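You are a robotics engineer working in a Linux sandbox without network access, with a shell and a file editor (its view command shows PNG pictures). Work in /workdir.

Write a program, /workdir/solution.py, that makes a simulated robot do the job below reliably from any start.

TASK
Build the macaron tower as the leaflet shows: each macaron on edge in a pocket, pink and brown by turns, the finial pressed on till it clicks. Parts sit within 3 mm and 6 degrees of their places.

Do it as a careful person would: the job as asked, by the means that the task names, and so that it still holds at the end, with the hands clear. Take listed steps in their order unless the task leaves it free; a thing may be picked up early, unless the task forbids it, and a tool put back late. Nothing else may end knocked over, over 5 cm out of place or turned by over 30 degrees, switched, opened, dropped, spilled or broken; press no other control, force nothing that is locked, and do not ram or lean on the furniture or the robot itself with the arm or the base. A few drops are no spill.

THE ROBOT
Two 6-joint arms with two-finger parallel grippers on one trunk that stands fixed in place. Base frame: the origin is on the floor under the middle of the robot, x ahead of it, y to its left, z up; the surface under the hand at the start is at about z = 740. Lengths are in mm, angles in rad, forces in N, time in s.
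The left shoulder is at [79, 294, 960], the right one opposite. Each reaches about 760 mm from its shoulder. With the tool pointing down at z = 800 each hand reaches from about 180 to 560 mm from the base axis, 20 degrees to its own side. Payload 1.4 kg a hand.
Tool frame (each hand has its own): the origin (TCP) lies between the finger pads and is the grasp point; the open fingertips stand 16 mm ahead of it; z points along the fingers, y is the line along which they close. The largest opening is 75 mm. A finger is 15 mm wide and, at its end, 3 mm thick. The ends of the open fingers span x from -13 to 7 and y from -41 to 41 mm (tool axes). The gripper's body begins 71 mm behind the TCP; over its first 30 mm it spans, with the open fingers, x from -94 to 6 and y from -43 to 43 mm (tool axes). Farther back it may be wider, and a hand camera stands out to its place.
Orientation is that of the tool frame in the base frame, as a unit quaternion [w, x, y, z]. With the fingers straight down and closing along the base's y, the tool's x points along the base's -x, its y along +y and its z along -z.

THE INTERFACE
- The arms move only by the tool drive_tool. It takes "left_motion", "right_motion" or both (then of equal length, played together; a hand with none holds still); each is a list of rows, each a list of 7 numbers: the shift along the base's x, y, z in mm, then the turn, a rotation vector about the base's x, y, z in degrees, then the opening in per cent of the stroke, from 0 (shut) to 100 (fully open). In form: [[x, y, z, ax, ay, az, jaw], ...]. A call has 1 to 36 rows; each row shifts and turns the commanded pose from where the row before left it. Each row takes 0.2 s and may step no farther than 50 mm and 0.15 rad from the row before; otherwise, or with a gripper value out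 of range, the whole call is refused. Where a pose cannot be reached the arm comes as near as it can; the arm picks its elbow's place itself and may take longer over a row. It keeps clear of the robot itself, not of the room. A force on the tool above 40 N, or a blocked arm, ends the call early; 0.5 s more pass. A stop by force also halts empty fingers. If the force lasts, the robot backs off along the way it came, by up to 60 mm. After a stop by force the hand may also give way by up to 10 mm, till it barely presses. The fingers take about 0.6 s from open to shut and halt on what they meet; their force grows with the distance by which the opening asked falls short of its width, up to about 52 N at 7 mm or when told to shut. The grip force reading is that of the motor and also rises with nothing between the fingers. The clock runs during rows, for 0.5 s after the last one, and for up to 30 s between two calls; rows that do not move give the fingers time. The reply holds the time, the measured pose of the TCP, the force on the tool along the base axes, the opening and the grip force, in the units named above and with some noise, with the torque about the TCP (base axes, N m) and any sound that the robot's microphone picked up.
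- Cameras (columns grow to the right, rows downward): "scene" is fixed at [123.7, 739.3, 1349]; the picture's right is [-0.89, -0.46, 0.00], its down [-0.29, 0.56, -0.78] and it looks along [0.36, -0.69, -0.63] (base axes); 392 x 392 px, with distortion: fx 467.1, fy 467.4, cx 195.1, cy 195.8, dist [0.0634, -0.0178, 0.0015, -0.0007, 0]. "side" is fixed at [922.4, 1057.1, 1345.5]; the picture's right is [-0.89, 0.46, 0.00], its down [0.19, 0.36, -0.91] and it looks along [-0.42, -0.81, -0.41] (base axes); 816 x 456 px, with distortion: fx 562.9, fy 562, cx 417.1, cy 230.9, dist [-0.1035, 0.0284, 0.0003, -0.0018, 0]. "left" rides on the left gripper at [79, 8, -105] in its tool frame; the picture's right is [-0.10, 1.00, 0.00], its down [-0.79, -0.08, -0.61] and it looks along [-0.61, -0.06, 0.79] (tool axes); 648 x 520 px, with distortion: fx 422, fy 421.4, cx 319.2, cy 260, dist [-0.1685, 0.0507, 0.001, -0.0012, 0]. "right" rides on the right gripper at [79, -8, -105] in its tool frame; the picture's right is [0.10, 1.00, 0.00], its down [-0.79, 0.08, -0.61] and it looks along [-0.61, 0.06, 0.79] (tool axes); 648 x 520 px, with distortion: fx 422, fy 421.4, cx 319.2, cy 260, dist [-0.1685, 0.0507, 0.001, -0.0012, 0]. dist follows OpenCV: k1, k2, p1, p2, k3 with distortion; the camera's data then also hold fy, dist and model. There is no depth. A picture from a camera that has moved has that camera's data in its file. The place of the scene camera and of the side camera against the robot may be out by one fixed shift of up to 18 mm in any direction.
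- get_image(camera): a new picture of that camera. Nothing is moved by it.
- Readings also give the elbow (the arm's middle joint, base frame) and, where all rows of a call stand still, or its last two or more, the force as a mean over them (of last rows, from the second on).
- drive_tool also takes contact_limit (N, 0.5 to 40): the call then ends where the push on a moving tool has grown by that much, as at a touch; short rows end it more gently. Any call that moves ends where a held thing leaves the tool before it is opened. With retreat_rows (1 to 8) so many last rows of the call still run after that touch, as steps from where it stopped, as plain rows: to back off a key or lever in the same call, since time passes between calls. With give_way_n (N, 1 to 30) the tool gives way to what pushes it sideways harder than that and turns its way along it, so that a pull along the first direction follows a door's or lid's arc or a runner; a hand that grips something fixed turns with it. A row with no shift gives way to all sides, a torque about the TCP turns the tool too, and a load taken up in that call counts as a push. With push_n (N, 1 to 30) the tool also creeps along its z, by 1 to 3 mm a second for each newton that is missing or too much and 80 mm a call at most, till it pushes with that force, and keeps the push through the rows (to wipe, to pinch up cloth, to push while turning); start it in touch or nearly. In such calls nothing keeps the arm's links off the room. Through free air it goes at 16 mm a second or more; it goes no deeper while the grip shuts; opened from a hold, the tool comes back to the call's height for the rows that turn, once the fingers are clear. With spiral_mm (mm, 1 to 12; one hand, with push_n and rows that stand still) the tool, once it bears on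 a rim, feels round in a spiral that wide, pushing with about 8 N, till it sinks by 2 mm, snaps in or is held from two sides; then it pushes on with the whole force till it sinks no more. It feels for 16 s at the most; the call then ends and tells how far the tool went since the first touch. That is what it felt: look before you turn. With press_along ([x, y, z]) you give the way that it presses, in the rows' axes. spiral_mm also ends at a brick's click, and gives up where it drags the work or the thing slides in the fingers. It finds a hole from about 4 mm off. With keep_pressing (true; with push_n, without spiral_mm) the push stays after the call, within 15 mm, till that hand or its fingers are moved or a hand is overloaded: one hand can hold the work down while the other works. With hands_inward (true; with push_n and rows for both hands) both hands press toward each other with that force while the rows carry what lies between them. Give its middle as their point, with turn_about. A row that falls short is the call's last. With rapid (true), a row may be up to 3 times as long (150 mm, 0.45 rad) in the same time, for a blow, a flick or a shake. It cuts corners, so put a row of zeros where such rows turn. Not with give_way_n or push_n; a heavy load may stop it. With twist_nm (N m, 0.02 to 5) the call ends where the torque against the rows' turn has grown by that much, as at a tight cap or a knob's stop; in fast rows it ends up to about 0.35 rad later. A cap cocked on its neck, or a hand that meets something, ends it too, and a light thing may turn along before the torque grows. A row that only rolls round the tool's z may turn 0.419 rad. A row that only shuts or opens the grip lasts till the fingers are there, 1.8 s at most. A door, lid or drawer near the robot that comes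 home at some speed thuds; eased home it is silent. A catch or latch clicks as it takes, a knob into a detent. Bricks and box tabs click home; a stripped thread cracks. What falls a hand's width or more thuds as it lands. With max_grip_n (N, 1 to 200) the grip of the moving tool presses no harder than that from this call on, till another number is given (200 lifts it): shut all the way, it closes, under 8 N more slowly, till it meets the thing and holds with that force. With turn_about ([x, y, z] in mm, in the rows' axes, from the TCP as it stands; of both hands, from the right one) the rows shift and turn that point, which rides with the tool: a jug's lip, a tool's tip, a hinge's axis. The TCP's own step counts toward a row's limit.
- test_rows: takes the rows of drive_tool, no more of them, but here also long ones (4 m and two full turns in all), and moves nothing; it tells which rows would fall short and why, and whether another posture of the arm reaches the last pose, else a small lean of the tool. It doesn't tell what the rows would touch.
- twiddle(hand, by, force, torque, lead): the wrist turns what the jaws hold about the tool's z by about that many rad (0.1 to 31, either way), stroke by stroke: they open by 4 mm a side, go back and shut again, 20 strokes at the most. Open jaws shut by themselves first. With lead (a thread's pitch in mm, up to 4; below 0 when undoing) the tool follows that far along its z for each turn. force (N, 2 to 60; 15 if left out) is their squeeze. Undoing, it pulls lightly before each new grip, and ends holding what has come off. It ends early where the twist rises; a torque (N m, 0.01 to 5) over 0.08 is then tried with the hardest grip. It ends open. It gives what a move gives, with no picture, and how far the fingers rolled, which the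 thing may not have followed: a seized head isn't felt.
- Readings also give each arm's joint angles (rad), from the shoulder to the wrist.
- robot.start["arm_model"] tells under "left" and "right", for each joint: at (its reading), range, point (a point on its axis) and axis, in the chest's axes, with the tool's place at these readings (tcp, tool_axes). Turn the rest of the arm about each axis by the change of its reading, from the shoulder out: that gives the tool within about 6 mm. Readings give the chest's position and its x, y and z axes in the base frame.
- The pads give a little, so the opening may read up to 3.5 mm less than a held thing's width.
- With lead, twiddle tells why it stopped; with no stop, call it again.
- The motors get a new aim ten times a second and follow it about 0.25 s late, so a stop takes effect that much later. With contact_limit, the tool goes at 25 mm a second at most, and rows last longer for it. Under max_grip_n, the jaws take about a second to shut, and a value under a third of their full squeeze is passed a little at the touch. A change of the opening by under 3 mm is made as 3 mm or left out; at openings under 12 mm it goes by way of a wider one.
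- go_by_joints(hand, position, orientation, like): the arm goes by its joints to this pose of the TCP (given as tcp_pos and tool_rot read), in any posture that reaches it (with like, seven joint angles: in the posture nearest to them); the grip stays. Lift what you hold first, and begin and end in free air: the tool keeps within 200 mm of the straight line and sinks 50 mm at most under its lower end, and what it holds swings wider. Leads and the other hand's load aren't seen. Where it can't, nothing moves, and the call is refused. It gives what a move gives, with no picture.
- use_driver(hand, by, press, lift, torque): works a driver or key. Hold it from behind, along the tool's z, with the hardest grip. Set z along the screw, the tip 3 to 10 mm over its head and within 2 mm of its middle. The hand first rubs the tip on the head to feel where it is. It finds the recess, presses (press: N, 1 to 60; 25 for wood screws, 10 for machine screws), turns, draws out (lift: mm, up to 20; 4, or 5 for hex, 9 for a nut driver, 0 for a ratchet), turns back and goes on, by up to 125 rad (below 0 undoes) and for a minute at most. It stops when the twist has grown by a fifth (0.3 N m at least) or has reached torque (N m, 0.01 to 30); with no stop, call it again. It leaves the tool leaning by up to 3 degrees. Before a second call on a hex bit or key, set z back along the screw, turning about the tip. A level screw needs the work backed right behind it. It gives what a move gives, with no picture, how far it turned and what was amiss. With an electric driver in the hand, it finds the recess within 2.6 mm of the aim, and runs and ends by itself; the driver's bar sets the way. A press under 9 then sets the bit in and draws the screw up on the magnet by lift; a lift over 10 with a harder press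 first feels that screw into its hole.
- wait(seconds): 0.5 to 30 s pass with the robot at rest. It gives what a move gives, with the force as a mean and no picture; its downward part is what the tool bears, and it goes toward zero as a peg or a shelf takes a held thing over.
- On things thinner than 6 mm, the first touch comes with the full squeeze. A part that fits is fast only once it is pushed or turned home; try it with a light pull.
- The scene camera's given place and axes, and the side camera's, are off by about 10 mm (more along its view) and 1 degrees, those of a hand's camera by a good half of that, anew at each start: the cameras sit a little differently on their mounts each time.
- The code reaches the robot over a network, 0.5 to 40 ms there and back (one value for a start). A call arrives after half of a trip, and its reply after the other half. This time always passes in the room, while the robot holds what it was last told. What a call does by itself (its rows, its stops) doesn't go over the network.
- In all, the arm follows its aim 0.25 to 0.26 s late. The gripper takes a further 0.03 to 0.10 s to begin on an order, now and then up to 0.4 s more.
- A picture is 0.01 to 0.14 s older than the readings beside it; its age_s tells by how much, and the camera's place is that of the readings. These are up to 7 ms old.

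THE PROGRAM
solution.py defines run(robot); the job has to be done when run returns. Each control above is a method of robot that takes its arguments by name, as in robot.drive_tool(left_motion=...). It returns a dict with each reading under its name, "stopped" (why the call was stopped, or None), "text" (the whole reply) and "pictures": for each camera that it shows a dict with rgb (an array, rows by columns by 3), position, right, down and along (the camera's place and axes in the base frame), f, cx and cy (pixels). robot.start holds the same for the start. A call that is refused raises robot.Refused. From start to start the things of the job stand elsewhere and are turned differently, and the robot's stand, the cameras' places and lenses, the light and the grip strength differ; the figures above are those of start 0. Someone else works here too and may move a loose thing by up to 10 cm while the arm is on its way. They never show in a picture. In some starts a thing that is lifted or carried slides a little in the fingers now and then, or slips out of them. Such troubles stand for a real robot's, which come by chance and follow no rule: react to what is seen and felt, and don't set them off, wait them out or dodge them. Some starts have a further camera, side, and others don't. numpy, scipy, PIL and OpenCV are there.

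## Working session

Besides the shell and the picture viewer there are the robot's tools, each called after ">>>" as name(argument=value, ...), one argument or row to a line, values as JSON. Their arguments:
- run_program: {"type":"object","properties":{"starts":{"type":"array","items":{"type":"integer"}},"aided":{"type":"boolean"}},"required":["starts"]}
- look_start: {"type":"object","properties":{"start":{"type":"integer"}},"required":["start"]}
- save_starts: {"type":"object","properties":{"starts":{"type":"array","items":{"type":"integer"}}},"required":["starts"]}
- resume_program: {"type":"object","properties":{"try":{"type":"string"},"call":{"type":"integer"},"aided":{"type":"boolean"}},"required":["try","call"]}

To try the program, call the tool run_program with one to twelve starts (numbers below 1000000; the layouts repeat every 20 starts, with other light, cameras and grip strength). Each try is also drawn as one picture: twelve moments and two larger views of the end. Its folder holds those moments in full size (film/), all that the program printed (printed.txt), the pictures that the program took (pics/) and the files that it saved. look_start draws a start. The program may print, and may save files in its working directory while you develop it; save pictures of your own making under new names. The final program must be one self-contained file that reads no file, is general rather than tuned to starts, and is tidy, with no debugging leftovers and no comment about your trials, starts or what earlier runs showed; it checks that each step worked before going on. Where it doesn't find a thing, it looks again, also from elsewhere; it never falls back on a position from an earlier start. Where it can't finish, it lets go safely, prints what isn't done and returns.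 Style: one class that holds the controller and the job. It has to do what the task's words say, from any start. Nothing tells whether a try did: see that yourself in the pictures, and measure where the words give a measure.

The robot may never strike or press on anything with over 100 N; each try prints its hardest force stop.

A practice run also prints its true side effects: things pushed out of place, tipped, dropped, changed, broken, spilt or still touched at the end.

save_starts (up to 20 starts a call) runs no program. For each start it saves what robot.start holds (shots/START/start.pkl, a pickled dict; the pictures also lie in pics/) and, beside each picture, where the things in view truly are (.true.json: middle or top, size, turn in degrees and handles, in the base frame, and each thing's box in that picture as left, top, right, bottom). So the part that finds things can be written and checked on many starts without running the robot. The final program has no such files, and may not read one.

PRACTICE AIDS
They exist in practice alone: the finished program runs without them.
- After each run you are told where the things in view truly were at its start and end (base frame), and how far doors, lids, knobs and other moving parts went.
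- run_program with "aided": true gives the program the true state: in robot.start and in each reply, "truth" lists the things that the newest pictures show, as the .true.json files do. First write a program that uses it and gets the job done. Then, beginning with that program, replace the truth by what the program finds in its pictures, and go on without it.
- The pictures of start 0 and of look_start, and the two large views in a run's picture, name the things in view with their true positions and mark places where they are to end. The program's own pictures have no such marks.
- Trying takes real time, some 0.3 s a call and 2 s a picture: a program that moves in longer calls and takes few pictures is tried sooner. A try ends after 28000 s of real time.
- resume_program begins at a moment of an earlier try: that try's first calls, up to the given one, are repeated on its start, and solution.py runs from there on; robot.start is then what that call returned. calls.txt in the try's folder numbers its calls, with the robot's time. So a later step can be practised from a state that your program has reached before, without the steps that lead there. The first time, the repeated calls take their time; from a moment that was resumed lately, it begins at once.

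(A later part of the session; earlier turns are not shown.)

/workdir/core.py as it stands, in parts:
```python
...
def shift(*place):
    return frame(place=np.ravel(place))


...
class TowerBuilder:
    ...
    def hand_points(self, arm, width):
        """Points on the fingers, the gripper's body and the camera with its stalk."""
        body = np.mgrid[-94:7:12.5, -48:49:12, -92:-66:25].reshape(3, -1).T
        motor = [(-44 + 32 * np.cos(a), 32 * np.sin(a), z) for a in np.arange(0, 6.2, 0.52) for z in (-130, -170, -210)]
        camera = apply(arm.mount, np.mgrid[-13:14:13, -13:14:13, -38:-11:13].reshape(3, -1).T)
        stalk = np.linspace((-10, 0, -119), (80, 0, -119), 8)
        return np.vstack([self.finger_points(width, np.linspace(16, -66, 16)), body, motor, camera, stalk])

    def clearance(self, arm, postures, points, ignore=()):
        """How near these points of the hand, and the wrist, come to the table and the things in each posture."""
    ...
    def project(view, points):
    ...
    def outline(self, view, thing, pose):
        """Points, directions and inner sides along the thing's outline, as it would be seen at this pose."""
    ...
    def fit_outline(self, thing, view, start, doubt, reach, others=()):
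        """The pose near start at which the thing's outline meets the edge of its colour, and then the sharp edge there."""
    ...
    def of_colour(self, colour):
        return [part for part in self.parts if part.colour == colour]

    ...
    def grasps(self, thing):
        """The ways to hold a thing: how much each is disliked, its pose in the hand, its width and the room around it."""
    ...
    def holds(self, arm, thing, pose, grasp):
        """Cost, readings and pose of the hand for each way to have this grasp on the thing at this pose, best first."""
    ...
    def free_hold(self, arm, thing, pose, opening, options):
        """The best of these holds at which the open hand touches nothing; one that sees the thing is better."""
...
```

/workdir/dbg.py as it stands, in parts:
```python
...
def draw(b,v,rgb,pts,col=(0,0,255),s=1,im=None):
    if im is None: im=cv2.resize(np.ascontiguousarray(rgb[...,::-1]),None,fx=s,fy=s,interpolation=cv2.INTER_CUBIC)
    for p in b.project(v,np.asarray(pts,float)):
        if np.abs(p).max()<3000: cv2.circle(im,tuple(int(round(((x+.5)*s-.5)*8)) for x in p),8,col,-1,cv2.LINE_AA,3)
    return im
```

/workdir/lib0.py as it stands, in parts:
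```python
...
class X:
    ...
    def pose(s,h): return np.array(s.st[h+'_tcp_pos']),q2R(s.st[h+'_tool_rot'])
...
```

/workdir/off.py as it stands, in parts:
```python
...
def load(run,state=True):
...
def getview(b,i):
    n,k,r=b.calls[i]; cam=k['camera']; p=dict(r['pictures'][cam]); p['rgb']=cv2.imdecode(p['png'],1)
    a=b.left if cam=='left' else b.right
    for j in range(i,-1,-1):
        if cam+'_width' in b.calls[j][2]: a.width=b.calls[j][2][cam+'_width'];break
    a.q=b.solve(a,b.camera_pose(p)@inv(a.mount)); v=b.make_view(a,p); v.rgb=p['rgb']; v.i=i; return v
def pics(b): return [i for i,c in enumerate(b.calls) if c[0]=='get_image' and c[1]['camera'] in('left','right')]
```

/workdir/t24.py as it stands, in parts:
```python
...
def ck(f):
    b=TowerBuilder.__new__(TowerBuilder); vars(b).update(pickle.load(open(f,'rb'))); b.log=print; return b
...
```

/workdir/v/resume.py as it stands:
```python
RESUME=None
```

```bash
cd /workdir && cat src/70_plan.py src/75_handle.py src/80_job.py
```

```text
    # ---------------------------------------------------------------- planning grasps

    def grasps(self, thing):
        """The ways to hold a thing: how much each is disliked, its pose in the hand, its width and the room around it."""
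        leans = np.arange(-24, 24) * self.NOTCH
        if thing in self.tiers:
            return [record(dislike=0, pose=frame(a * Y, (-3, 0, 2)) @ frame(spin * Z, -38 * Z), width=2 * self.COLUMN, play=9)
                    for a in leans[np.cos(leans) < -0.6] for spin in np.arange(0, thing.notch - 0.01, self.NOTCH)]
        if thing.colour == "gold":
            ends = [record(dislike=3, pose=frame(a * X, (0, 0, 11)), width=self.FINIAL, play=7) for a in (np.pi / 2, -np.pi / 2)]
            return ends + [record(dislike=dislike, pose=frame(a * Y, place) @ shift(0, 0, 8), width=2 * self.KNOB, play=7)
                           for a in leans for dislike, place in ((0, (-2, 0, 7)), (0.5, (1, 0, 11)))]
        faces = record(dislike=0, pose=frame(np.pi / 2 * X, (-1, 0, 10)), width=self.THICK, play=5)
        return [faces] + [record(dislike=2, pose=frame(a * Y, (-1, 0, 10)), width=2 * self.RADIUS, play=4) for a in leans[:24]]

    def holds(self, arm, thing, pose, grasp):
        """Cost, readings and pose of the hand for each way to have this grasp on the thing at this pose, best first."""
        hands = (pose if thing in self.tiers else levelled(pose)) @ thing.twins @ inv(grasp.pose)
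        options = []
        for hand in hands[(np.abs(hands[:, 2, 1]) < 0.1) & (hands[:, 2, 2] < -0.4)]:
            q = self.readings_for(arm, hand)
            high = self.readings_for(arm, shift(self.HOVER * Z) @ hand) if self.slack(arm, q) > 0.05 else q
            if self.slack(arm, high) > 0.05:
                lean, glance = np.arccos(max(-hand[2, 2] - 1e-9, 0)), np.arccos(-hand[2, :3] @ arm.eye[:3, 2])
                strain = [lean / 0.45, glance / 0.35 - 2, (1.3 - q[2]) / 0.35, abs(q[5]) / 5, (abs(q[5]) - 1.7) / 0.3,
                          (abs(high[3]) - 1.3) / 0.2, (320 - norm((hand[:3, 3] - self.other(arm).base)[:2])) / 50]
                options.append(record(cost=(np.maximum(strain, 0) ** 2).sum(), postures=(q, high), hand=hand))
        return sorted(options, key=lambda option: option.cost)

    def free_hold(self, arm, thing, pose, opening, options):
        """The best of these holds at which the open hand touches nothing; one that sees the thing is better."""
        points, best = self.hand_points(arm, opening), None
        others = [other for other in self.things if other is not thing]
        for option in options:
            if best and best.cost < option.cost:
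                break
            room = self.clearance(arm, option.postures, points, [thing])
            if room[0] > 1.5 and room[1] > 6:
                eye = apply(shift(self.HOVER * Z) @ option.hand, arm.eye[:3, 3])
                option.blind = self.distance(np.linspace(pose[:3, 3], eye, 30)[4:], others, "parts").min() < 3
                option.cost += 4 * option.blind + max(0, 1 - room[0] / 4)
                best = option if not best or option.cost < best.cost else best
        return best

    def plan(self, things, goal, start=None, limit=np.inf):
        """The best way for an arm to take one of these things to the goal in one grasp; None if none is under the limit."""
        ways, best = [], None
        for arm in self.arms:
            for grasp in self.grasps(things[0]):
                puts = self.holds(arm, things[0], goal, grasp)
                for thing in things if puts else []:
                    pose = thing.pose if start is None else start
                    takes = self.holds(arm, thing, pose, grasp)
                    if takes:
                        ways.append((grasp.dislike + takes[0].cost + puts[0].cost, arm, thing, pose, grasp, takes, puts))
        for least, arm, thing, pose, grasp, takes, puts in sorted(ways, key=lambda way: way[0]):
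            if least > limit:
                break
            put = self.free_hold(arm, thing, goal, grasp.width + 2 * self.EASE, [copy(option) for option in puts])
            take = put and self.free_hold(arm, thing, pose, grasp.width + 2 * grasp.play, takes)
            if take and grasp.dislike + take.cost + put.cost < limit:
                limit = grasp.dislike + take.cost + put.cost
                best = record(cost=limit, arm=arm, thing=thing, grasp=grasp, take=take, put=put, goal=goal)
        return best

    def free_spots(self, thing, room):
        """Places on the table, among the things that were found on it, that have this much room around them."""
        grid = np.mgrid[200:700:10, -500:500:10].reshape(2, -1).T.astype(float)
        spots = np.array([(*spot, self.table + 2) for spot in grid if cv2.pointPolygonTest(self.area, spot, False) > 0])
        others = [other for other in self.things if other is not thing and not (thing in self.tower and other in self.tower)]
        return spots[np.minimum(self.distance(spots, others), self.distance(spots + 20 * Z, others)) > room] - 2 * Z

    def rests(self, thing):
        """Poses in which the thing can be put down on the table, at a few handy spots."""
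        spots, chosen = self.free_spots(thing, thing.solids[0].size + 25), []
        reach = np.array([norm(spots[:, :2] - arm.base[:2], axis=1) for arm in self.arms])
        for awkward in (np.abs(reach[0] - 380), np.abs(reach[1] - 380), reach.max(0)) * 2 if len(spots) else ():
            taken = np.array([norm(spots - spot, axis=1) < 70 for spot in chosen]).any(0)
            chosen.append(spots[(awkward + 1e3 * taken).argmin()])
        for spot in chosen:
            yaw = self.azimuth(self.nearest_arm(spot), spot)
            if thing in self.tiers:
                yield shift(spot + thing.base * Z)
            elif thing.colour == "gold":
                yield from (shift(spot + self.FINIAL / 2 * Z), *(lying(spot + self.KNOB * Z, yaw + a) for a in (0, np.pi)))
            else:
                yield from (lying(spot + self.RADIUS * Z, yaw + a) for a in (0, np.pi / 2))

    def detour(self, things, goal, limit):
        """The best way to a pose on the table from which the goal is reached under the limit; None if there is none."""
        best = None
        for rest in self.rests(things[0]):
            onward = self.plan(things[:1], goal, rest, limit)
            way = onward and self.plan(things, rest, limit=limit - onward.cost)
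            if way:
                best, limit = way, way.cost + onward.cost
        return best

    def nearest_arm(self, point):
        return self.left if point[1] > 0 else self.right

    # ---------------------------------------------------------------- handling

    def take(self, way):
        """Looks at the thing from just above, goes down to it and shuts the fingers."""
        arm, thing, opening = way.arm, way.thing, way.grasp.width + 2 * way.grasp.play
        self.log("WAY", arm.name, thing.name, thing.pose[:3, 3], way.cost, way.grasp.width, way.take.postures[0], way.put.postures[0], way.take.blind, way.put.blind)
        self.park(self.other(arm))
        own = inv(thing.pose) @ way.take.hand
        if way.take.blind:
            self.confirm(thing, self.watch(arm, thing, 170))
        self.travel(arm, shift(self.HOVER * Z) @ thing.pose @ own, jaw=opening + 20)
        if not way.take.blind:
            self.confirm(thing, self.look(arm))
        self.approach(arm, thing.pose @ own, (28, 14, 5, 0), jaw=opening + 2)
        self.drive(arm, [np.zeros(6)] * 2, jaw=0, max_grip_n=thing.grip)
        self.log("took", thing.name, gap(thing.pose @ own, self.hand_at(arm)) * np.repeat([1, 1 / DEG], 3), arm.width, self.reply[arm.name + "_grasp_force"])
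        arm.held, arm.origin = thing, self.hand_at(arm)
        arm.grasp = inv(arm.origin) @ thing.pose
        arm.grasp[1, 3] = 0
        if not -5 < arm.width - way.grasp.width < 3:
            self.let_go(arm)
            self.lose(thing)
            raise RuntimeError(f"the {arm.name} hand didn't get hold of the {thing.name}")

    def let_go(self, arm, play=EASE):
        """Opens the fingers a little and goes straight up."""
        self.set_pose(arm.held, self.hand_at(arm) @ arm.grasp)
        arm.held = None
        self.drive(arm, [np.zeros(6)], jaw=arm.width + 2 * play + 2)
        self.follow(arm, self.upward(arm, self.HOVER), pace=14, rest=0)

    def aim(self, way):
        """The pose of the hand, near the planned one, at which what it holds is at the goal."""
        held = way.put.hand @ way.arm.grasp
        goal = spun_like(way.goal, held, way.thing.notch) if way.thing in self.tiers else aligned(held, way.goal)
        return goal @ inv(way.arm.grasp)

    def steer(self, way, tier=None):
        """Mends the aim by a picture of the held thing and of the tier on which its goal lies."""
        view = self.look(way.arm)
        if tier:
            before = tier.pose
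            self.confirm(tier, view)
            way.goal, way.put.hand = (tier.pose @ inv(before) @ pose for pose in (way.goal, way.put.hand))
        self.refit_held(way.arm, view)
        return self.aim(way)

    def carry(self, way, aside=0.0):
        """Takes the thing and brings it over its goal, or that far to the side of it."""
        self.take(way)
        self.travel(way.arm, shift(self.HOVER * Z) @ self.aim(way) @ shift(aside * Y), rise=30)

    def relocate(self, way):
        """Puts a thing down somewhere else on the table and looks how it has come to rest."""
        self.carry(way)
        self.approach(way.arm, self.steer(way), (20, 8, 3, 0, -1.5))
        self.let_go(way.arm, 6)
        if not self.refit(way.thing, self.look(way.arm), (6, 6, 4, 0.1, 0.1, 0.1)):
            self.lose(way.thing)

    def route(self, things, goal, limit=30.0):
        """The way that takes one of these things to the goal; None after one was only put where it is easier to get."""
        way = self.plan(things, goal, limit=limit)
        if way and way.cost < 10:
            return way
        step = self.detour(things, goal, way.cost - 3 if way else limit)
        if not way and not step:
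            step = next(filter(None, (self.plan(things, rest, limit=limit) for rest in self.rests(things[0]))), None)
        if not way and not step:
            raise RuntimeError(f"no hand can bring a {things[0].name} to its place")
        if not step:
            return way
        self.relocate(step)
        return None

    def recover(self):
        """After a trouble: puts back what the hands hold, lifts them clear and looks for what is missing."""
        for arm in self.arms:
            thing, hand = arm.held, self.hand_at(arm)
            if thing and arm.width < 12:
                thing.pose, arm.held = shift(*hand[:2, 3], self.table + 20), None
                self.lose(thing)
            elif thing:
                self.travel(arm, shift(self.HOVER * Z) @ arm.origin, rise=20)
                self.approach(arm, arm.origin, (20, 10, 5, 1))
                self.let_go(arm, 5)
            elif self.clearance(arm, [arm.q], self.hand_points(arm, arm.width), self.room + self.trunk)[0] < 8:
                self.follow(arm, self.upward(arm, self.HOVER), pace=14)
        while self.missing:
            thing = self.missing.pop()
            if not self.search(thing):
                print(f"The {thing.name} wasn't found again.")

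    # ---------------------------------------------------------------- the job

    def seat(self, tier, pocket):
        """The pose of a macaron in this pocket."""
        return tier.pose @ frame(pocket * tier.pitch * Z) @ lying((tier.ring, 0, self.RADIUS), 0)

    def sits(self, macaron, tier, pocket):
        """Whether the macaron stands in this pocket, for all that a picture can tell."""
        offset = inv(self.seat(tier, pocket)) @ macaron.pose
        return norm(offset[:3, 3]) < 5 and norm(offset[:2, 2]) < 8 * DEG

    def centre(self, tier):
        """Slides the large tier over the table to where both arms can work on it."""
        self.tower = self.tower or [tier]
        here, macarons = tier.pose[:3, 3], [part.pose[0, 3] for part in self.parts if part.colour != "gold"]
        others = [other for other in self.things if other not in self.tower]
        spots = self.free_spots(tier, tier.rim + 8)
        spots = spots[spots[:, 0] > max(315, min(macarons) + 55)]
        strain = np.maximum(norm(spots - self.left.base, axis=1) - 25, norm(spots - self.right.base, axis=1))
        for spot in spots[np.argsort(strain)][:40]:
            if norm((spot - here)[:2]) < 25:
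                break
            room = self.distance(np.linspace((*here[:2], self.table + 2), spot + 2 * Z, 30), others)
            way = room.min() > min(tier.rim + 4, room[0] - 1) and self.plan([tier], shift(spot + tier.base * Z) @ frame(tier.pose[:3, :3]))
            if way:
                self.take(way)
                self.follow(way.arm, self.straight(way.arm, self.hand_at(way.arm), way.put.hand), pace=14)
                self.let_go(way.arm, 10)
                view = self.look(way.arm)
                if not self.respot(tier, view):
                    self.lose(tier)
                return False
        return True

    def fill(self, tier):
        """Stands a macaron in the hardest of the tier's empty pockets; true once all are filled."""
        empty = [k for k in range(tier.pockets) if not any(part.colour and self.sits(part, tier, k) for part in self.tower)]
        if not empty:
            return True
        loose = {k: [part for part in self.of_colour(tier.colours[k % len(tier.colours)]) if part not in self.tower] for k in empty}
        ways = {k: self.plan(loose[k], self.seat(tier, k), limit=30) for k in empty if loose[k]}
        if not ways:
            raise RuntimeError(f"a macaron for the {tier.name} is missing")
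        pocket = max(ways, key=lambda k: ways[k].cost if ways[k] else -1)
        way = self.route(loose[pocket], self.seat(tier, pocket))
        if way:
            self.stand(way, tier, pocket)
        return False

    def stand(self, way, tier, pocket):
        """Lowers a macaron into its pocket, and checks that it stands there."""
        arm, macaron = way.arm, way.thing
        self.carry(way)
        self.approach(arm, self.steer(way, tier), (26, 17, 14))
        self.approach(arm, self.steer(way, tier), (10, 6, 3, 0.5))
        self.let_go(arm)
        view = self.look(arm)
        before = tier.pose
        self.confirm(tier, view)
        macaron.pose = tier.pose @ inv(before) @ macaron.pose
        if not self.refit(macaron, view, (4, 4, 4, 0.1, 0.1, 0.1)):
            self.lose(macaron)
        self.log("RESULT", (inv(self.seat(tier, pocket)) @ macaron.pose)[:3, 3] * [-1, 1, 1], (inv(self.seat(tier, pocket)) @ macaron.pose)[:2, 2] / DEG)
        if macaron in self.missing or not self.sits(macaron, tier, pocket):
            raise RuntimeError(f"the {macaron.name} doesn't stand in its pocket")
        macaron.pose = self.seat(tier, pocket)
        self.tower.append(macaron)

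    def press(self, arm, goal, force):
        """Lowers what the hand holds onto a peg and pushes it home; gives how far it stays above its place."""
        self.approach(arm, goal, (28, 21, 17))
        self.drive(arm, [np.zeros(6)] * 3, push_n=force, spiral_mm=5, press_along=[0, 0, -1])
        self.log("pressed", gap(goal, self.hand_at(arm)) * np.repeat([1, 1 / DEG], 3), self.reply[arm.name + "_wrist_force"], arm.width)
        return self.hand_at(arm)[2, 3] - goal[2, 3]

    def stack(self, tier):
        """Sets a tier on the peg of the one below, which is looked at past the held tier's rim; true once it sits."""
        if tier in self.tower:
            return True
        below = self.tiers[self.tiers.index(tier) - 1]
        way = self.route([tier], below.pose @ shift(0, 0, self.COLUMN_TOP + tier.base))
        if not way:
            return False
        arm, hover = way.arm, shift(self.HOVER * Z)

        def room(aside):
            q = self.readings_for(arm, hover @ way.put.hand @ shift(aside * Y))
            return min(self.slack(arm, q) * 200, self.clearance(arm, [q], self.hand_points(arm, way.grasp.width), [tier])[0])

        self.carry(way, max((below.rim + 10, -below.rim - 10), key=room))
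        goal = self.steer(way, below)
        self.follow(arm, self.straight(arm, self.hand_at(arm), hover @ goal), pace=20)
        check(self, "over" + tier.name[0])
        if self.press(arm, goal, 12) > 6:
            raise RuntimeError(f"the {tier.name} doesn't go onto the peg")
        self.let_go(arm, 9)
        self.confirm(tier, self.look(arm))
        offset = inv(way.goal) @ tier.pose
        self.log("STACKED", offset[:3, 3], offset[:2, 2] / DEG, wrap(heading(offset[:, 0]), tier.notch) / DEG)
        if norm(offset[:3, 3]) > 7 or norm(offset[:2, 2]) > 3 * DEG:
            raise RuntimeError(f"the {tier.name} doesn't sit on the {below.name}")
        in_line = min(offset @ spins(tier.pitch), key=lambda pose: abs(wrap(heading(pose[:, 0]), np.pi / 2)))
        tier.pose = way.goal @ frame(heading(in_line[:, 0]) * Z)
        self.tower.append(tier)
        return True

    def crown(self, tier):
        """Presses the finial onto the top tier's peg; true once it has clicked home."""
        way = self.route(self.of_colour("gold"), tier.pose @ shift(0, 0, self.COLUMN_TOP + self.FINIAL / 2))
        if not way:
            return False
        self.carry(way)
        goal = self.steer(way, tier)
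        check(self, "overf")
        self.press(way.arm, goal, 28)
        self.let_go(way.arm, 7)
        view = self.look(way.arm)
        self.confirm(way.thing, view)
        self.confirm(tier, view)
        self.log("CROWNED", (inv(tier.pose) @ way.thing.pose)[:3, 2:].T)
        return True

    def insist(self, step, *arguments):
        """Repeats a step till it is done, recovering from what goes wrong on the way."""
        troubles = 0
        for _ in range(40):
            try:
                self.recover()
                if step(*arguments):
                    return
            except RuntimeError as trouble:
                self.log("TROUBLE", trouble)
                troubles += 1
                if troubles > 6:
                    raise
        raise RuntimeError("the step never came to an end")
```

```bash
cd /workdir && cat go.sh mk.sh dev.py e7.py sm.sh lg.sh t24.py off.py replay.py ed.py; cat dbg.py m.py
```

```text
#!/bin/bash
# usage: go.sh ['RUN/ck.pkl',from,to]
cd /workdir; echo "RESUME=${1:-None}" > v/resume.py; ./mk.sh dev.py v/resume.py e7.py
#!/bin/bash
# usage: mk.sh [extra files]  -> solution.py ; core.py is the class alone (for offline work)
cd /workdir; cat src/[0-8]*.py > core.py
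if [ $# -gt 0 ]; then cat core.py "$@" > solution.py; else cat src/*.py > solution.py; fi
python3 -c "import ast;ast.parse(open('solution.py').read())"


# ---- development only
import pickle, time, sys, traceback
np.set_printoptions(precision=2,suppress=True,linewidth=200)
class Rec:
    def __init__(s,robot):
        s.r=robot; s.Refused=robot.Refused; s.start=robot.start; s.calls=[]; s.f=open('log.txt','w'); s.pics=0; s.base=0; s.clock=0
    def log(s,*a): print('[%d p%d %.0fs]'%(len(s.calls),s.pics,s.clock),*[('%.2f'%x if isinstance(x,(float,np.floating)) else x) for x in a],file=s.f,flush=True)
    def __getattr__(s,n):
        f=getattr(s.r,n)
        def call(**k):
            r=f(**k)
            c={a:b for a,b in r.items() if a not in('pictures',)}
            c['pictures']={cn:{a:b for a,b in p.items() if a!='rgb'} for cn,p in r.get('pictures',{}).items()}
            for cn,p in r.get('pictures',{}).items():
                s.pics+=1; c['pictures'][cn]['png']=cv2.imencode('.png',p['rgb'],[cv2.IMWRITE_PNG_COMPRESSION,1])[1]
            s.calls.append((n,k,c)); s.clock=r.get('clock',s.clock)
            odd=[l for l in r['text'].split('\n') if l and not l.startswith(('left_','right_','clock','chest','taken','left joints allow','right joints allow'))]
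            odd=[l for l in odd if 'joints allow' not in l]
            if odd and n!='get_image': s.log('TEXT',odd)
            return r
        return call
    def save(s,b=None):
        st=None if b is None else dict(arms={a.name:(a.errors,a.eye) for a in b.arms},table=b.table,things=[(t.name,t.colour,t.pose) for t in b.tiers+b.parts],full={k:v for k,v in vars(b).items() if k not in('robot','log','reply') and not callable(v)})
        pickle.dump((s.start,s.calls,st),open('rec.pkl','wb'))
def check(b,tag):
    d={k:v for k,v in vars(b).items() if k not in('robot','log','reply') and not callable(v)}
    pickle.dump(d,open('ck_%s_%d.pkl'%(tag,len(b.robot.calls)+b.robot.base),'wb'))
def restore(robot,f):
    R=Rec(robot); b=TowerBuilder.__new__(TowerBuilder); vars(b).update(pickle.load(open('/workdir/runs/'+f,'rb'))); b.robot=R; b.log=R.log; b.reply=robot.start
    R.base=int(f.split('_')[-1][:-4]); return R,b
def make(robot):
    R=Rec(robot); b=TowerBuilder(R); b.log=R.log; return R,b
def steps(b):
    L,M,S=b.tiers
    return [('centre',b.centre,L),('large',b.fill,L),('stackm',b.stack,M),('medium',b.fill,M),('stacks',b.stack,S),('small',b.fill,S),('crown',b.crown,S)]
def run(robot):
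    import os
    spec=RESUME
    R,b=restore(robot,spec[0]) if spec else make(robot)
    try:
        if not spec:
            b.survey()
            b.log(len(b.parts),[t.pose[:3,3] for t in b.tiers],b.table,[m.name for m in b.missing])
            check(b,'survey')
        for name,step,tier in steps(b)[spec[1] if spec else 0:spec[2] if spec else 9]:
            b.insist(step,tier)
            b.log('DONE',name,tier.pose[:3,3])
            check(b,name)
        for a in b.arms: b.park(a)
    except Exception: b.log(traceback.format_exc()); print('EXC')
    finally: R.save(b)
#!/bin/bash
# summary of runs
for r in "$@"; do echo "== $r"; python3 - "$r" <<'P'
import sys,re
L=open(f'/workdir/runs/{sys.argv[1]}/log.txt').read().split('\n')
res=[];ways=[]
for l in L:
    if 'RESULT' in l:
        v=[float(x) for x in re.findall(r'-?\d+\.\d*',l.split('RESULT')[1])]; res.append('%.1f/%.0f'%(max(abs(v[1]),abs(v[2])),max(abs(v[3]),abs(v[4]))))
    elif ' WAY ' in l:
        w=l.split(' WAY ')[1]; t=w.split(']')[1].split(); ways.append(w[0].upper()+w.split()[1][0]+('r' if t[1].startswith(('41','39')) else '')+'%.0f'%float(t[0]))
    elif re.search('TROUBLE|TEXT|STACKED|CROWNED|pressed|Error|DONE (centre|crown)',l): print(l[:170])
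print(*ways);print(*res)
P
done
#!/bin/bash
grep -v "TEXT \[\"[a-z]* joints allow a turn about the tool's z of: \[[^]]*\]\"\]$" runs/$1/log.txt | cut -c1-${2:-200}
from off import *
import time
def ck(f):
    b=TowerBuilder.__new__(TowerBuilder); vars(b).update(pickle.load(open(f,'rb'))); b.log=print; return b
if __name__=='__main__':
  b=ck('/tmp/rp/ck_centre_62.pkl'); L=b.tiers[0]
  for k in range(8):
    P=b.of_colour(L.colours[k%2]); s=b.seat(L,k); o=[]
    for a in b.arms:
        g=b.grasps(P[0])[0]; H=b.holds(a,P[0],s,g); h=b.free_hold(a,P[0],s,28,H)
        o.append((int(norm((s[:3,3]-a.base)[:2])),len(H),h and round(float(h.cost),1)))
    print(k,s[:2,3],o)
  for p in b.parts[:8]:
    a=b.left;H=b.holds(a,p,p.pose,g); h=b.free_hold(a,p,p.pose,32,H); print(p.name,p.pose[:3,3],len(H),h and round(h.cost,1),H and b.clearance(a,H[0].postures,b.hand_points(a,32),[p]))
import pickle,cv2,numpy as np,types,sys
import core
from core import *
np.set_printoptions(precision=2,suppress=True,linewidth=200)
def load(run,state=True):
    start,calls,st=pickle.load(open(f'runs/{run}/rec.pkl','rb'))
    if state and st and 'full' in st:
        b=TowerBuilder.__new__(TowerBuilder); vars(b).update(st['full']); b.robot=types.SimpleNamespace(start=start)
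    else:
        b=TowerBuilder(types.SimpleNamespace(start=start))
        if state and st:
            for a in b.arms: a.errors,a.eye=st['arms'][a.name]
            b.table=st['table']
    b.log=print
    b.st=st; b.calls=calls
    return b
def getview(b,i):
    n,k,r=b.calls[i]; cam=k['camera']; p=dict(r['pictures'][cam]); p['rgb']=cv2.imdecode(p['png'],1)
    a=b.left if cam=='left' else b.right
    for j in range(i,-1,-1):
        if cam+'_width' in b.calls[j][2]: a.width=b.calls[j][2][cam+'_width'];break
    a.q=b.solve(a,b.camera_pose(p)@inv(a.mount)); v=b.make_view(a,p); v.rgb=p['rgb']; v.i=i; return v
def pics(b): return [i for i,c in enumerate(b.calls) if c[0]=='get_image' and c[1]['camera'] in('left','right')]
import pickle,sys,os,cv2,importlib.util
class End(BaseException): pass
class Fake:
    class Refused(Exception): pass
    def __init__(s,run):
        s.start,s.calls,_=pickle.load(open(f'/workdir/runs/{run}/rec.pkl','rb')); s.i=0
    def __getattr__(s,n):
        def call(**k):
            if s.i>=len(s.calls) or s.calls[s.i][0]!=n or (n=='get_image' and s.calls[s.i][1]!=k): print('replay ends at',s.i,'of',len(s.calls)); raise End()
            r=dict(s.calls[s.i][2]); s.i+=1
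            r['pictures']={c:dict(p,rgb=cv2.imdecode(p['png'],1)) for c,p in r['pictures'].items()}
            return r
        return call
os.makedirs('/tmp/rp',exist_ok=True); os.chdir('/tmp/rp'); sys.path.insert(0,'/workdir'); import solution
try: solution.run(Fake(sys.argv[1]))
except End: pass
def sub(f,a,b,cnt=1):
    s=open(f).read(); assert a in s,(f,a); open(f,'w').write(s.replace(a,b) if cnt==0 else s.replace(a,b,cnt))
def cut(f,a,b,new):
    s=open(f).read(); i=s.index(a); j=s.index(b,i) if b else len(s); open(f,'w').write(s[:i]+new+s[j:])
import cv2,numpy as np
from core import apply,inv
def draw(b,v,rgb,pts,col=(0,0,255),s=1,im=None):
    if im is None: im=cv2.resize(np.ascontiguousarray(rgb[...,::-1]),None,fx=s,fy=s,interpolation=cv2.INTER_CUBIC)
    for p in b.project(v,np.asarray(pts,float)):
        if np.abs(p).max()<3000: cv2.circle(im,tuple(int(round(((x+.5)*s-.5)*8)) for x in p),8,col,-1,cv2.LINE_AA,3)
    return im
import sys,cv2,numpy as np
out=sys.argv[1];cols=int(sys.argv[2]);sc=float(sys.argv[3])
ims=[]
for f in sys.argv[4:]:
    im=cv2.imread(f); im=cv2.resize(im,None,fx=sc,fy=sc,interpolation=cv2.INTER_AREA if sc<1 else cv2.INTER_CUBIC)
    cv2.putText(im,f.split('/')[-1][:-4],(3,14),0,0.5,(0,255,255),1); ims.append(im)
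h=max(i.shape[0] for i in ims);w=max(i.shape[1] for i in ims)
rows=(len(ims)+cols-1)//cols
M=np.zeros((rows*h,cols*w,3),np.uint8)
for k,i in enumerate(ims): M[k//cols*h:k//cols*h+i.shape[0],k%cols*w:k%cols*w+i.shape[1]]=i
cv2.imwrite(out,M)
```

View /workdir/start0/pics/000_scene.png

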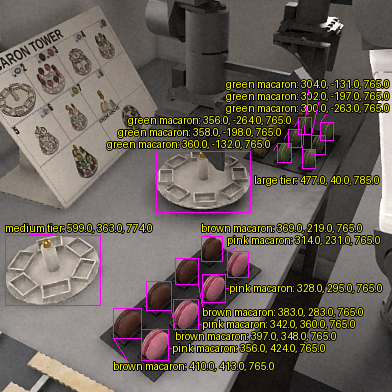

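```bash
cd /workdir && ls runs | tail -30; ls runs/019_start13 runs/019_start13/film; ./sm.sh 019_start13 019_start14 | cut -c1-250
```

```text
004_start14
005_start11
005_start18
005_start5
006_start11
006_start5
007_start5
008_start5
009_start11
010_start2
010_start5
011_start18
012_start14
013_start14
014_start11
015_start18
016_start13
016_start6
017_start12
017_start13
017_start14
017_start8
018_start12
018_start13
018_start14
018_start8
019_start12
019_start13
019_start14
019_start8
runs/019_start13:
calls.txt
ck_centre_62.pkl
ck_large_232.pkl
ck_medium_375.pkl
ck_overm_242.pkl
ck_overs_385.pkl
ck_overs_406.pkl
ck_small_497.pkl
ck_stackm_249.pkl
ck_stacks_413.pkl
ck_survey_50.pkl
film
film.png
log.txt
pics
printed.txt
rec.pkl
solution.py

runs/019_start13/film:
00_0s.png
01_33s.png
02_76s.png
03_105s.png
04_150s.png
05_198s.png
06_281s.png
07_350s.png
08_438s.png
09_546s.png
10_764s.png
11_886s.png
== 019_start13
[62 p24 152s] DONE centre [358.64 -90.48 768.83]
[84 p29 192s] TROUBLE the brown macaron isn't where it was
[246 p60 459s] TEXT ['the left tool went since the first touch: [1.9, 0.7, 0.0]']
[246 p60 459s] pressed [ 6.45  3.13 -0.86 -0.89 -0.36 -0.04] [-10.2, 3.2, 10.2] 21.00
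[249 p61 462s] STACKED [-0.56  3.18  1.28] [-0.33  0.24] -0.37
[389 p87 706s] TEXT ['the right tool went since the first touch: [4.4, 3.4, 1.2]']
[389 p87 706s] pressed [ 7.79  5.89 12.55  1.81 -4.15 -3.41] [-2.2, 0.0, 11.0] 21.00
[389 p87 706s] TROUBLE the small tier doesn't go onto the peg
[410 p89 764s] TEXT ['the right tool went since the first touch: [-3.1, -0.4, -0.8]']
[410 p89 764s] pressed [-4.97 -0.25 -0.97  0.94 -4.78 -1.45] [-1.8, -4.1, 6.6] 20.80
[413 p90 767s] STACKED [ 0.74 -0.58  0.88] [ 0.55 -0.83] -0.93
[475 p102 858s] TROUBLE the yellow macaron doesn't stand in its pocket
[497 p106 886s] TROUBLE no hand can bring a finial to its place
[497 p106 886s] TROUBLE no hand can bring a finial to its place
[497 p106 886s] TROUBLE no hand can bring a finial to its place
[497 p106 886s] TROUBLE no hand can bring a finial to its place
[497 p106 886s] TROUBLE no hand can bring a finial to its place
[497 p106 886s] TROUBLE no hand can bring a finial to its place
[497 p106 886s] TROUBLE no hand can bring a finial to its place
    raise RuntimeError(f"no hand can bring a {things[0].name} to its place")
RuntimeError: no hand can bring a finial to its place
Rl0 Rb1 Rb3 Rb3 Lb2 Rp0 Rp1 Lp0 Lp0 Lb0 Lm1 Rg0 Rg0 Rg0 Rg0 Rg0 Rg0 Rs12 Rs12 Ry0 Ry0 Ry0 Ry1
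1.5/2 0.8/1 2.5/2 2.0/0 1.9/1 2.0/1 1.1/2 1.4/2 0.6/1 1.1/0 1.9/0 0.0/0 1.1/1 0.8/1 3.4/2 0.4/2 5.1/1 1.0/1
== 019_start14
[60 p23 146s] TEXT ["right hand out of reach, approached as far as the arm can: row 1 (row 1: the arm can't take that pose from this posture; short by 0.0 mm and 0.07 rad
[62 p24 147s] DONE centre [333.9   -8.16 767.41]
[158 p43 290s] TROUBLE the large tier isn't where it was
[264 p62 472s] TEXT ['the left tool went since the first touch: [2.6, 4.1, -11.9]', 'stopped in row 3 (left hand): it sank and bears again, or is held from two sides; the
[264 p62 472s] pressed [ 1.79  3.73 -0.5  -1.11 -1.2  -0.1 ] [3.8, -5.5, 5.8] 20.90
[267 p63 475s] STACKED [-1.58 -2.5   0.64] [ 0.5  -0.17] 0.05
[402 p89 685s] TEXT ['the right tool went since the first touch: [2.5, 3.0, 0.3]']
[402 p89 685s] pressed [ 2.88  2.66  2.61 -1.51  1.33 -0.49] [-1.9, -2.4, 10.5] 20.90
[405 p90 687s] STACKED [-0.31  0.76  3.79] [ 0.71 -0.65] 3.45
[414 p91 706s] TEXT ['stopped in row 9 (right hand): the held thing left the tool; the commanded pose is now the measured one']
[414 p91 706s] TROUBLE the right arm was stopped: stopped in row 9 (right hand): the held thing left the tool; the commanded pose is now the measured one
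[458 p101 776s] TROUBLE the yellow macaron doesn't stand in its pocket
[527 p115 908s] TROUBLE the small tier isn't where it was
[581 p125 1005s] TROUBLE no hand can bring a finial to its place
[581 p125 1005s] TROUBLE no hand can bring a finial to its place
[581 p125 1005s] TROUBLE no hand can bring a finial to its place
[581 p125 1005s] TROUBLE no hand can bring a finial to its place
[581 p125 1005s] TROUBLE no hand can bring a finial to its place
[581 p125 1005s] TROUBLE no hand can bring a finial to its place
[581 p125 1005s] TROUBLE no hand can bring a finial to its place
    raise RuntimeError(f"no hand can bring a {things[0].name} to its place")
RuntimeError: no hand can bring a finial to its place
Rl0 Lb1 Lp1 Lp0 Lpr3 Lpr3 Lpr2 Lb0 Lb0 Lb1 Lm0 Rg0 Rg0 Rg0 Rg0 Rgr2 Rgr3 Rs0 Ry0 Ry0 Ry0 Ryr12 Ryr12 Ryr12 Ry1 Ly0 Ry0
0.8/1 2.6/1 2.2/1 0.7/1 0.1/0 1.6/3 1.1/1 0.5/1 2.1/0 2.0/1 0.8/1 1.3/1 0.3/1 2.1/0 3.9/1 3.1/2 2.4/1 0.4/1
```

View /workdir/runs/019_start13/film.png

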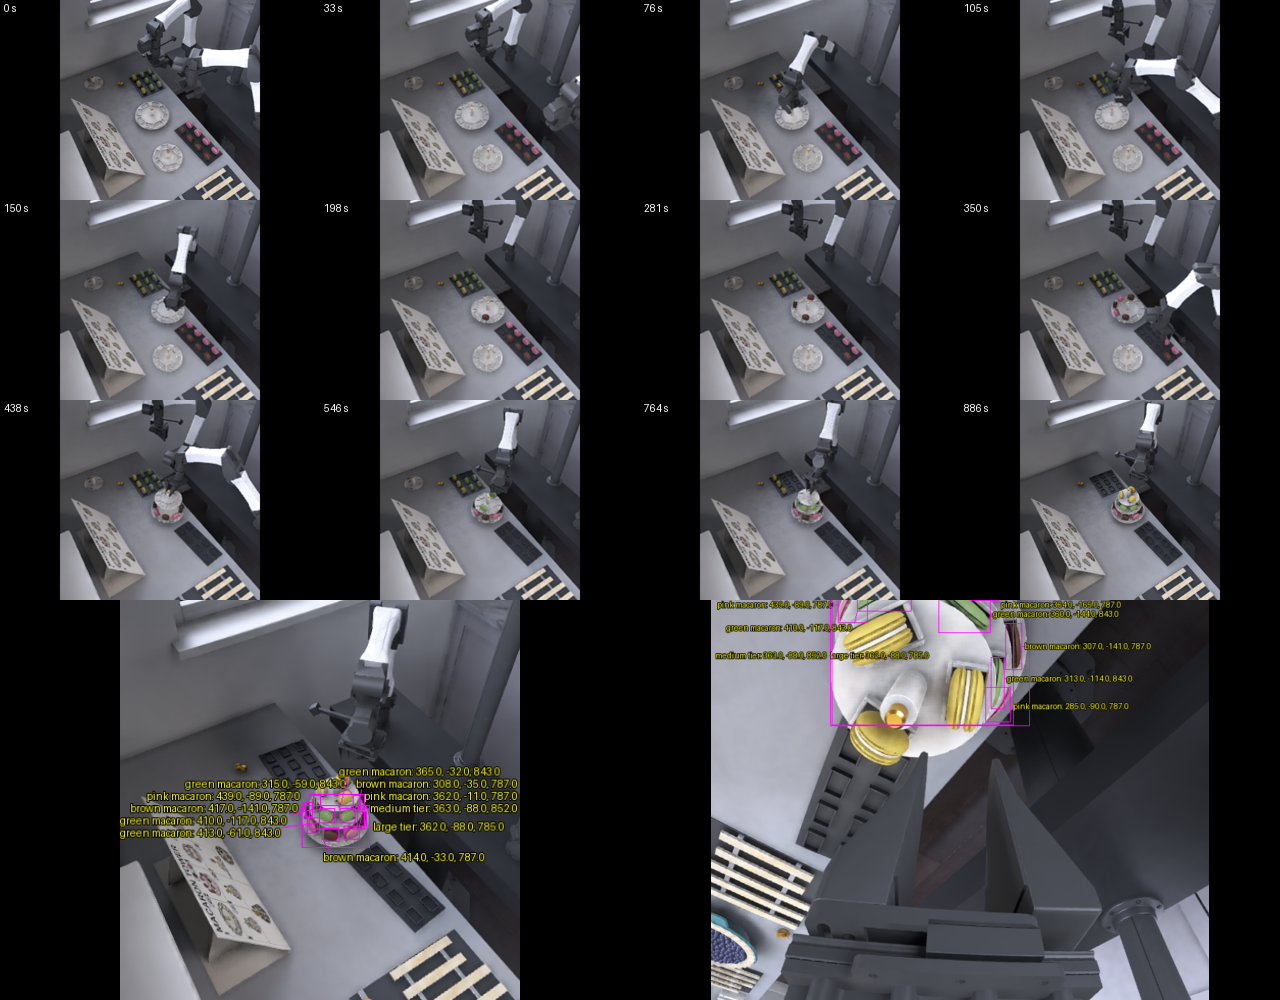

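```bash
cd /workdir && cat runs/019_start13/printed.txt | tail -40 | cut -c1-220; cat runs/019_start13/calls.txt | sed -n '1,5p;490,500p' | cut -c1-200
```

```text
EXC
1 1.8 s drive_tool
2 5.7 s drive_tool
3 5.7 s get_image
4 10.2 s drive_tool
5 10.2 s get_image
490 878.6 s drive_tool
491 879.5 s drive_tool
492 880.5 s drive_tool
493 881.4 s drive_tool
494 882.6 s drive_tool
495 884.1 s drive_tool
496 884.1 s get_image
497 886.5 s drive_tool
```

```bash
cd /workdir && ./mk.sh dev.py v/resume.py e7.py; cat > t25.py <<'E'
from t24 import *
for f in ('runs/019_start13/ck_small_497.pkl','runs/019_start14/ck_small_581.pkl'):
    b=ck(f); S=b.tiers[2]; F=b.of_colour('gold')[0]
    goal=S.pose@shift(0,0,b.COLUMN_TOP+b.FINIAL/2)
    print(f,F.pose[:3,3],F.pose[:3,2],goal[:3,3],b.table)
    for a in b.arms:
        print(a.name,'dist',norm((goal[:3,3]-a.base)[:2]),norm((F.pose[:3,3]-a.base)[:2]))
        for g in b.grasps(F):
            P=b.holds(a,F,goal,g); T=b.holds(a,F,F.pose,g)
            if P or T:
                p=b.free_hold(a,F,goal,g.width+6,[copy(o) for o in P]); t=b.free_hold(a,F,F.pose,g.width+14,T)
                print(g.dislike,g.pose[:3,2],len(P),P and round(P[0].cost,1),p and round(p.cost,1),'|',len(T),T and round(T[0].cost,1),t and round(t.cost,1), T and b.clearance(a,T[0].postures,b.hand_points(a,g.width+14),[F]))
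E
python3 t25.py | head -90
```

```text
runs/019_start13/ck_small_497.pkl [ 500.04 -442.53  746.22] [ 0.56 -0.83 -0.08] [359.92 -94.44 953.96] 741.4864832090065
left dist 495.5774519796334 863.1774862562116
0 [-0.5   0.   -0.87] 13 3.1 3.1 | 0 [] None []
0.5 [-0.5   0.   -0.87] 13 3.1 3.1 | 0 [] None []
0 [-0.61  0.   -0.79] 16 4.9 4.9 | 0 [] None []
0.5 [-0.61  0.   -0.79] 16 4.9 4.9 | 0 [] None []
0 [-0.71  0.   -0.71] 18 7.2 7.2 | 0 [] None []
0.5 [-0.71  0.   -0.71] 17 7.2 7.2 | 0 [] None []
0 [-0.79  0.   -0.61] 19 9.9 9.9 | 0 [] None []
0.5 [-0.79  0.   -0.61] 19 9.9 9.9 | 0 [] None []
0 [-0.87  0.   -0.5 ] 19 13.1 13.1 | 0 [] None []
0.5 [-0.87  0.   -0.5 ] 19 13.1 13.1 | 0 [] None []
0 [ 0.87  0.   -0.5 ] 5 5.4 5.4 | 0 [] None []
0.5 [ 0.87  0.   -0.5 ] 4 5.4 5.4 | 0 [] None []
0 [ 0.79  0.   -0.61] 4 4.2 4.2 | 0 [] None []
0.5 [ 0.79  0.   -0.61] 4 4.2 4.2 | 0 [] None []
0 [ 0.71  0.   -0.71] 5 3.2 3.2 | 0 [] None []
0.5 [ 0.71  0.   -0.71] 5 3.2 3.2 | 0 [] None []
0 [ 0.61  0.   -0.79] 5 2.5 2.5 | 0 [] None []
0.5 [ 0.61  0.   -0.79] 5 2.4 2.4 | 0 [] None []
0 [ 0.5   0.   -0.87] 4 2.1 2.1 | 0 [] None []
0.5 [ 0.5   0.   -0.87] 4 2.1 2.1 | 0 [] None []
0 [ 0.38  0.   -0.92] 1 2.5 2.5 | 0 [] None []
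0.5 [ 0.38  0.   -0.92] 2 2.3 2.3 | 0 [] None []
right dist 363.68470412062766 462.64089559788925
3 [ 0. -1.  0.] 0 [] None | 9 0.5 None [-3.06 38.94]
0 [-0.  0. -1.] 20 0.4 0.4 | 0 [] None []
0.5 [-0.  0. -1.] 15 0.5 0.5 | 0 [] None []
0 [-0.13  0.   -0.99] 31 0.2 0.2 | 0 [] None []
0.5 [-0.13  0.   -0.99] 30 0.2 0.2 | 0 [] None []
0 [-0.26  0.   -0.97] 26 0.7 0.7 | 0 [] None []
0.5 [-0.26  0.   -0.97] 25 0.7 0.7 | 0 [] None []
0 [-0.38  0.   -0.92] 24 1.8 1.8 | 0 [] None []
0.5 [-0.38  0.   -0.92] 24 1.8 1.8 | 0 [] None []
0 [-0.5   0.   -0.87] 24 3.2 3.2 | 0 [] None []
0.5 [-0.5   0.   -0.87] 23 3.2 3.2 | 0 [] None []
0 [-0.61  0.   -0.79] 23 5.1 5.1 | 0 [] None []
0.5 [-0.61  0.   -0.79] 22 5.1 5.1 | 0 [] None []
0 [-0.71  0.   -0.71] 22 7.5 7.5 | 0 [] None []
0.5 [-0.71  0.   -0.71] 22 7.5 7.5 | 0 [] None []
0 [-0.79  0.   -0.61] 22 10.3 10.3 | 0 [] None []
0.5 [-0.79  0.   -0.61] 22 10.3 10.3 | 0 [] None []
0 [-0.87  0.   -0.5 ] 20 13.5 13.5 | 0 [] None []
0.5 [-0.87  0.   -0.5 ] 20 13.5 13.5 | 0 [] None []
0 [-1.  0.  0.] 0 [] None | 1 1.3 None [-3.75 38.25]
0.5 [-1.  0.  0.] 0 [] None | 1 1.5 None [ 0.01 42.02]
0 [-0.99  0.    0.13] 0 [] None | 1 0.2 None [-4.09 37.91]
0.5 [-0.99  0.    0.13] 0 [] None | 1 0.2 None [ 0.07 42.07]
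0 [-0.97  0.    0.26] 0 [] None | 1 0.4 None [-4.99 37.  ]
0.5 [-0.97  0.    0.26] 0 [] None | 1 0.4 None [-0.51 41.49]
0 [-0.92  0.    0.38] 0 [] None | 1 1.1 None [-5.72 36.28]
0.5 [-0.92  0.    0.38] 0 [] None | 1 1.1 None [-0.98 41.01]
0 [-0.87  0.    0.5 ] 0 [] None | 1 2.4 None [-6.26 35.74]
0.5 [-0.87  0.    0.5 ] 0 [] None | 1 2.4 None [-1.35 40.64]
0 [-0.79  0.    0.61] 0 [] None | 1 4.0 None [-6.59 35.4 ]
0.5 [-0.79  0.    0.61] 0 [] None | 1 4.0 None [-1.6  40.39]
0 [-0.71  0.    0.71] 0 [] None | 1 6.2 None [-6.72 35.27]
0.5 [-0.71  0.    0.71] 0 [] None | 1 6.2 None [-1.73 40.26]
0 [-0.61  0.    0.79] 0 [] None | 1 8.7 None [-6.64 35.35]
0.5 [-0.61  0.    0.79] 0 [] None | 1 8.7 None [-1.74 40.25]
0 [-0.5   0.    0.87] 0 [] None | 1 11.7 None [-14.69  14.3 ]
0.5 [-0.5   0.    0.87] 0 [] None | 1 11.7 None [-9.96 19.03]
0 [-0.38  0.    0.92] 0 [] None | 1 15.2 None [-37.54  -6.12]
0.5 [-0.38  0.    0.92] 0 [] None | 1 15.2 None [-33.06  -4.06]
0 [ 0.87  0.   -0.5 ] 9 5.4 5.4 | 0 [] None []
0.5 [ 0.87  0.   -0.5 ] 8 5.4 5.4 | 0 [] None []
0 [ 0.79  0.   -0.61] 9 4.1 4.1 | 0 [] None []
0.5 [ 0.79  0.   -0.61] 9 4.1 4.1 | 0 [] None []
0 [ 0.71  0.   -0.71] 9 3.0 3.0 | 0 [] None []
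0.5 [ 0.71  0.   -0.71] 10 3.0 3.0 | 0 [] None []
0 [ 0.61  0.   -0.79] 11 2.1 2.1 | 0 [] None []
0.5 [ 0.61  0.   -0.79] 10 2.1 2.1 | 0 [] None []
0 [ 0.5   0.   -0.87] 11 1.4 1.4 | 0 [] None []
0.5 [ 0.5   0.   -0.87] 11 1.4 1.4 | 0 [] None []
0 [ 0.38  0.   -0.92] 10 0.8 0.8 | 0 [] None []
0.5 [ 0.38  0.   -0.92] 10 0.8 0.8 | 0 [] None []
0 [ 0.26  0.   -0.97] 12 0.4 0.4 | 0 [] None []
0.5 [ 0.26  0.   -0.97] 11 0.4 0.4 | 0 [] None []
0 [ 0.13  0.   -0.99] 13 0.2 0.2 | 0 [] None []
0.5 [ 0.13  0.   -0.99] 11 0.3 0.3 | 0 [] None []
runs/019_start14/ck_small_581.pkl [ 370.52 -392.96  748.  ] [0.45 0.89 0.03] [337.11 -13.12 952.8 ] 741.9316548086039
left dist 418.2731316638547 759.4826818840844
0 [-0.26  0.   -0.97] 20 0.6 0.6 | 0 [] None []
0.5 [-0.26  0.   -0.97] 18 0.7 0.7 | 0 [] None []
0 [-0.38  0.   -0.92] 22 1.6 1.6 | 0 [] None []
0.5 [-0.38  0.   -0.92] 20 1.6 1.6 | 0 [] None []
0 [-0.5   0.   -0.87] 22 3.0 3.0 | 0 [] None []
0.5 [-0.5   0.   -0.87] 21 3.0 3.0 | 0 [] None []
0 [-0.61  0.   -0.79] 22 4.9 4.9 | 0 [] None []
0.5 [-0.61  0.   -0.79] 22 4.9 4.9 | 0 [] None []Exception ignored on flushing sys.stdout:
BrokenPipeError: [Errno 32] Broken pipe
```

```bash
cd /workdir && cat > t26.py <<'E'
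from off import *
from t24 import ck
import glob,dbg
tiles=[]
for run in ('019_start13','019_start14','019_start12','016_start6','017_start13'):
    b=load(run); 
    F=b.of_colour('gold')
    if not F: continue
    F=F[0]; F.pose[2,3]=b.table+12
    print(run,F.pose[:3,3],b.table)
    for i in pics(b)[:23]:
        v=getview(b,i); p=b.project(v,F.pose[None,:3,3])[0]
        if 30<p[0]<620 and 30<p[1]<400 and norm(F.pose[:3,3]-v.pose[:3,3])<450:
            fit=b.fit_outline(F,v,F.pose,(8,8,30,.1,.1,.3),9)
            fit=b.fit_outline(F,v,fit.pose,(8,8,30,.1,.1,.3),4)
            d=norm(fit.pose[:3,3]-v.pose[:3,3]); sc=(v.pose[2,3]-b.table-12)/(v.pose[2,3]-fit.pose[2,3])
            print(' ',i,v.arm.name,int(d),fit.pose[:3,3],fit.pose[:3,2],int(fit.support),round(fit.share,2),'scale',round(sc,3))
            if fit.support>30 and len(tiles)<18:
                s=5; im=dbg.draw(b,v,v.rgb,b.outline(v,F,fit.pose)[0][::2],s=s); p=(b.project(v,fit.pose[None,:3,3])[0]*s).astype(int)
                t=im[max(p[1]-160,0):p[1]+160,max(p[0]-160,0):p[0]+160]; T=np.zeros((320,320,3),np.uint8); T[:t.shape[0],:t.shape[1]]=t; tiles.append(T)
while len(tiles)%4: tiles.append(tiles[0]*0)
cv2.imwrite('v/a.jpg',np.vstack([np.hstack(tiles[k:k+4]) for k in range(0,min(len(tiles),12),4)]))
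E
python3 t26.py
```

```text
019_start13 [ 500.04 -442.53  753.49] 741.4864832090065
  19 right 428 [ 504.   -448.14  736.44] [ 0.55 -0.84  0.05] 101 0.98 scale 0.951
019_start14 [ 370.52 -392.96  753.93] 741.9316548086039
  15 right 438 [ 379.38 -390.89  739.38] [0.41 0.91 0.06] 131 0.98 scale 0.96
  17 right 410 [ 370.52 -392.96  753.93] [0.45 0.89 0.03] 0 0.0 scale 1.0
  19 right 385 [ 372.02 -394.81  742.45] [ 0.45  0.89 -0.02] 123 1.0 scale 0.967
  37 right 345 [ 369.8  -399.52  744.9 ] [ 0.46  0.89 -0.03] 94 1.0 scale 0.959
019_start12 [ 531.3  -226.67  754.44] 742.4426924493985
  17 right 445 [ 538.46 -229.91  733.77] [ 0.43 -0.9  -0.01] 113 0.97 scale 0.942
  19 right 398 [ 537.35 -224.1   729.7 ] [ 0.43 -0.9   0.01] 121 0.91 scale 0.929
  21 right 415 [ 536.3  -228.3   739.19] [ 0.44 -0.9  -0.01] 123 0.98 scale 0.954
  29 right 260 [ 531.69 -226.92  744.98] [ 0.44 -0.9  -0.01] 117 0.99 scale 0.955
  31 right 263 [ 529.66 -222.85  746.9 ] [ 0.42 -0.91  0.01] 123 0.99 scale 0.962
  37 right 291 [ 532.9  -231.47  742.95] [ 0.43 -0.9  -0.  ] 94 0.97 scale 0.943
016_start6 [ 695.64 -327.34  753.69] 741.6943453304685
  29 right 316 [ 700.16 -327.66  742.33] [-1.    0.09 -0.02] 103 1.0 scale 0.947
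  31 right 267 [ 696.78 -327.08  746.35] [-1.    0.08  0.01] 102 1.0 scale 0.954
017_start13 [ 500.18 -443.13  753.45] 741.4501550468377
  19 right 428 [ 503.84 -448.36  736.53] [ 0.55 -0.84  0.03] 102 1.0 scale 0.951
```

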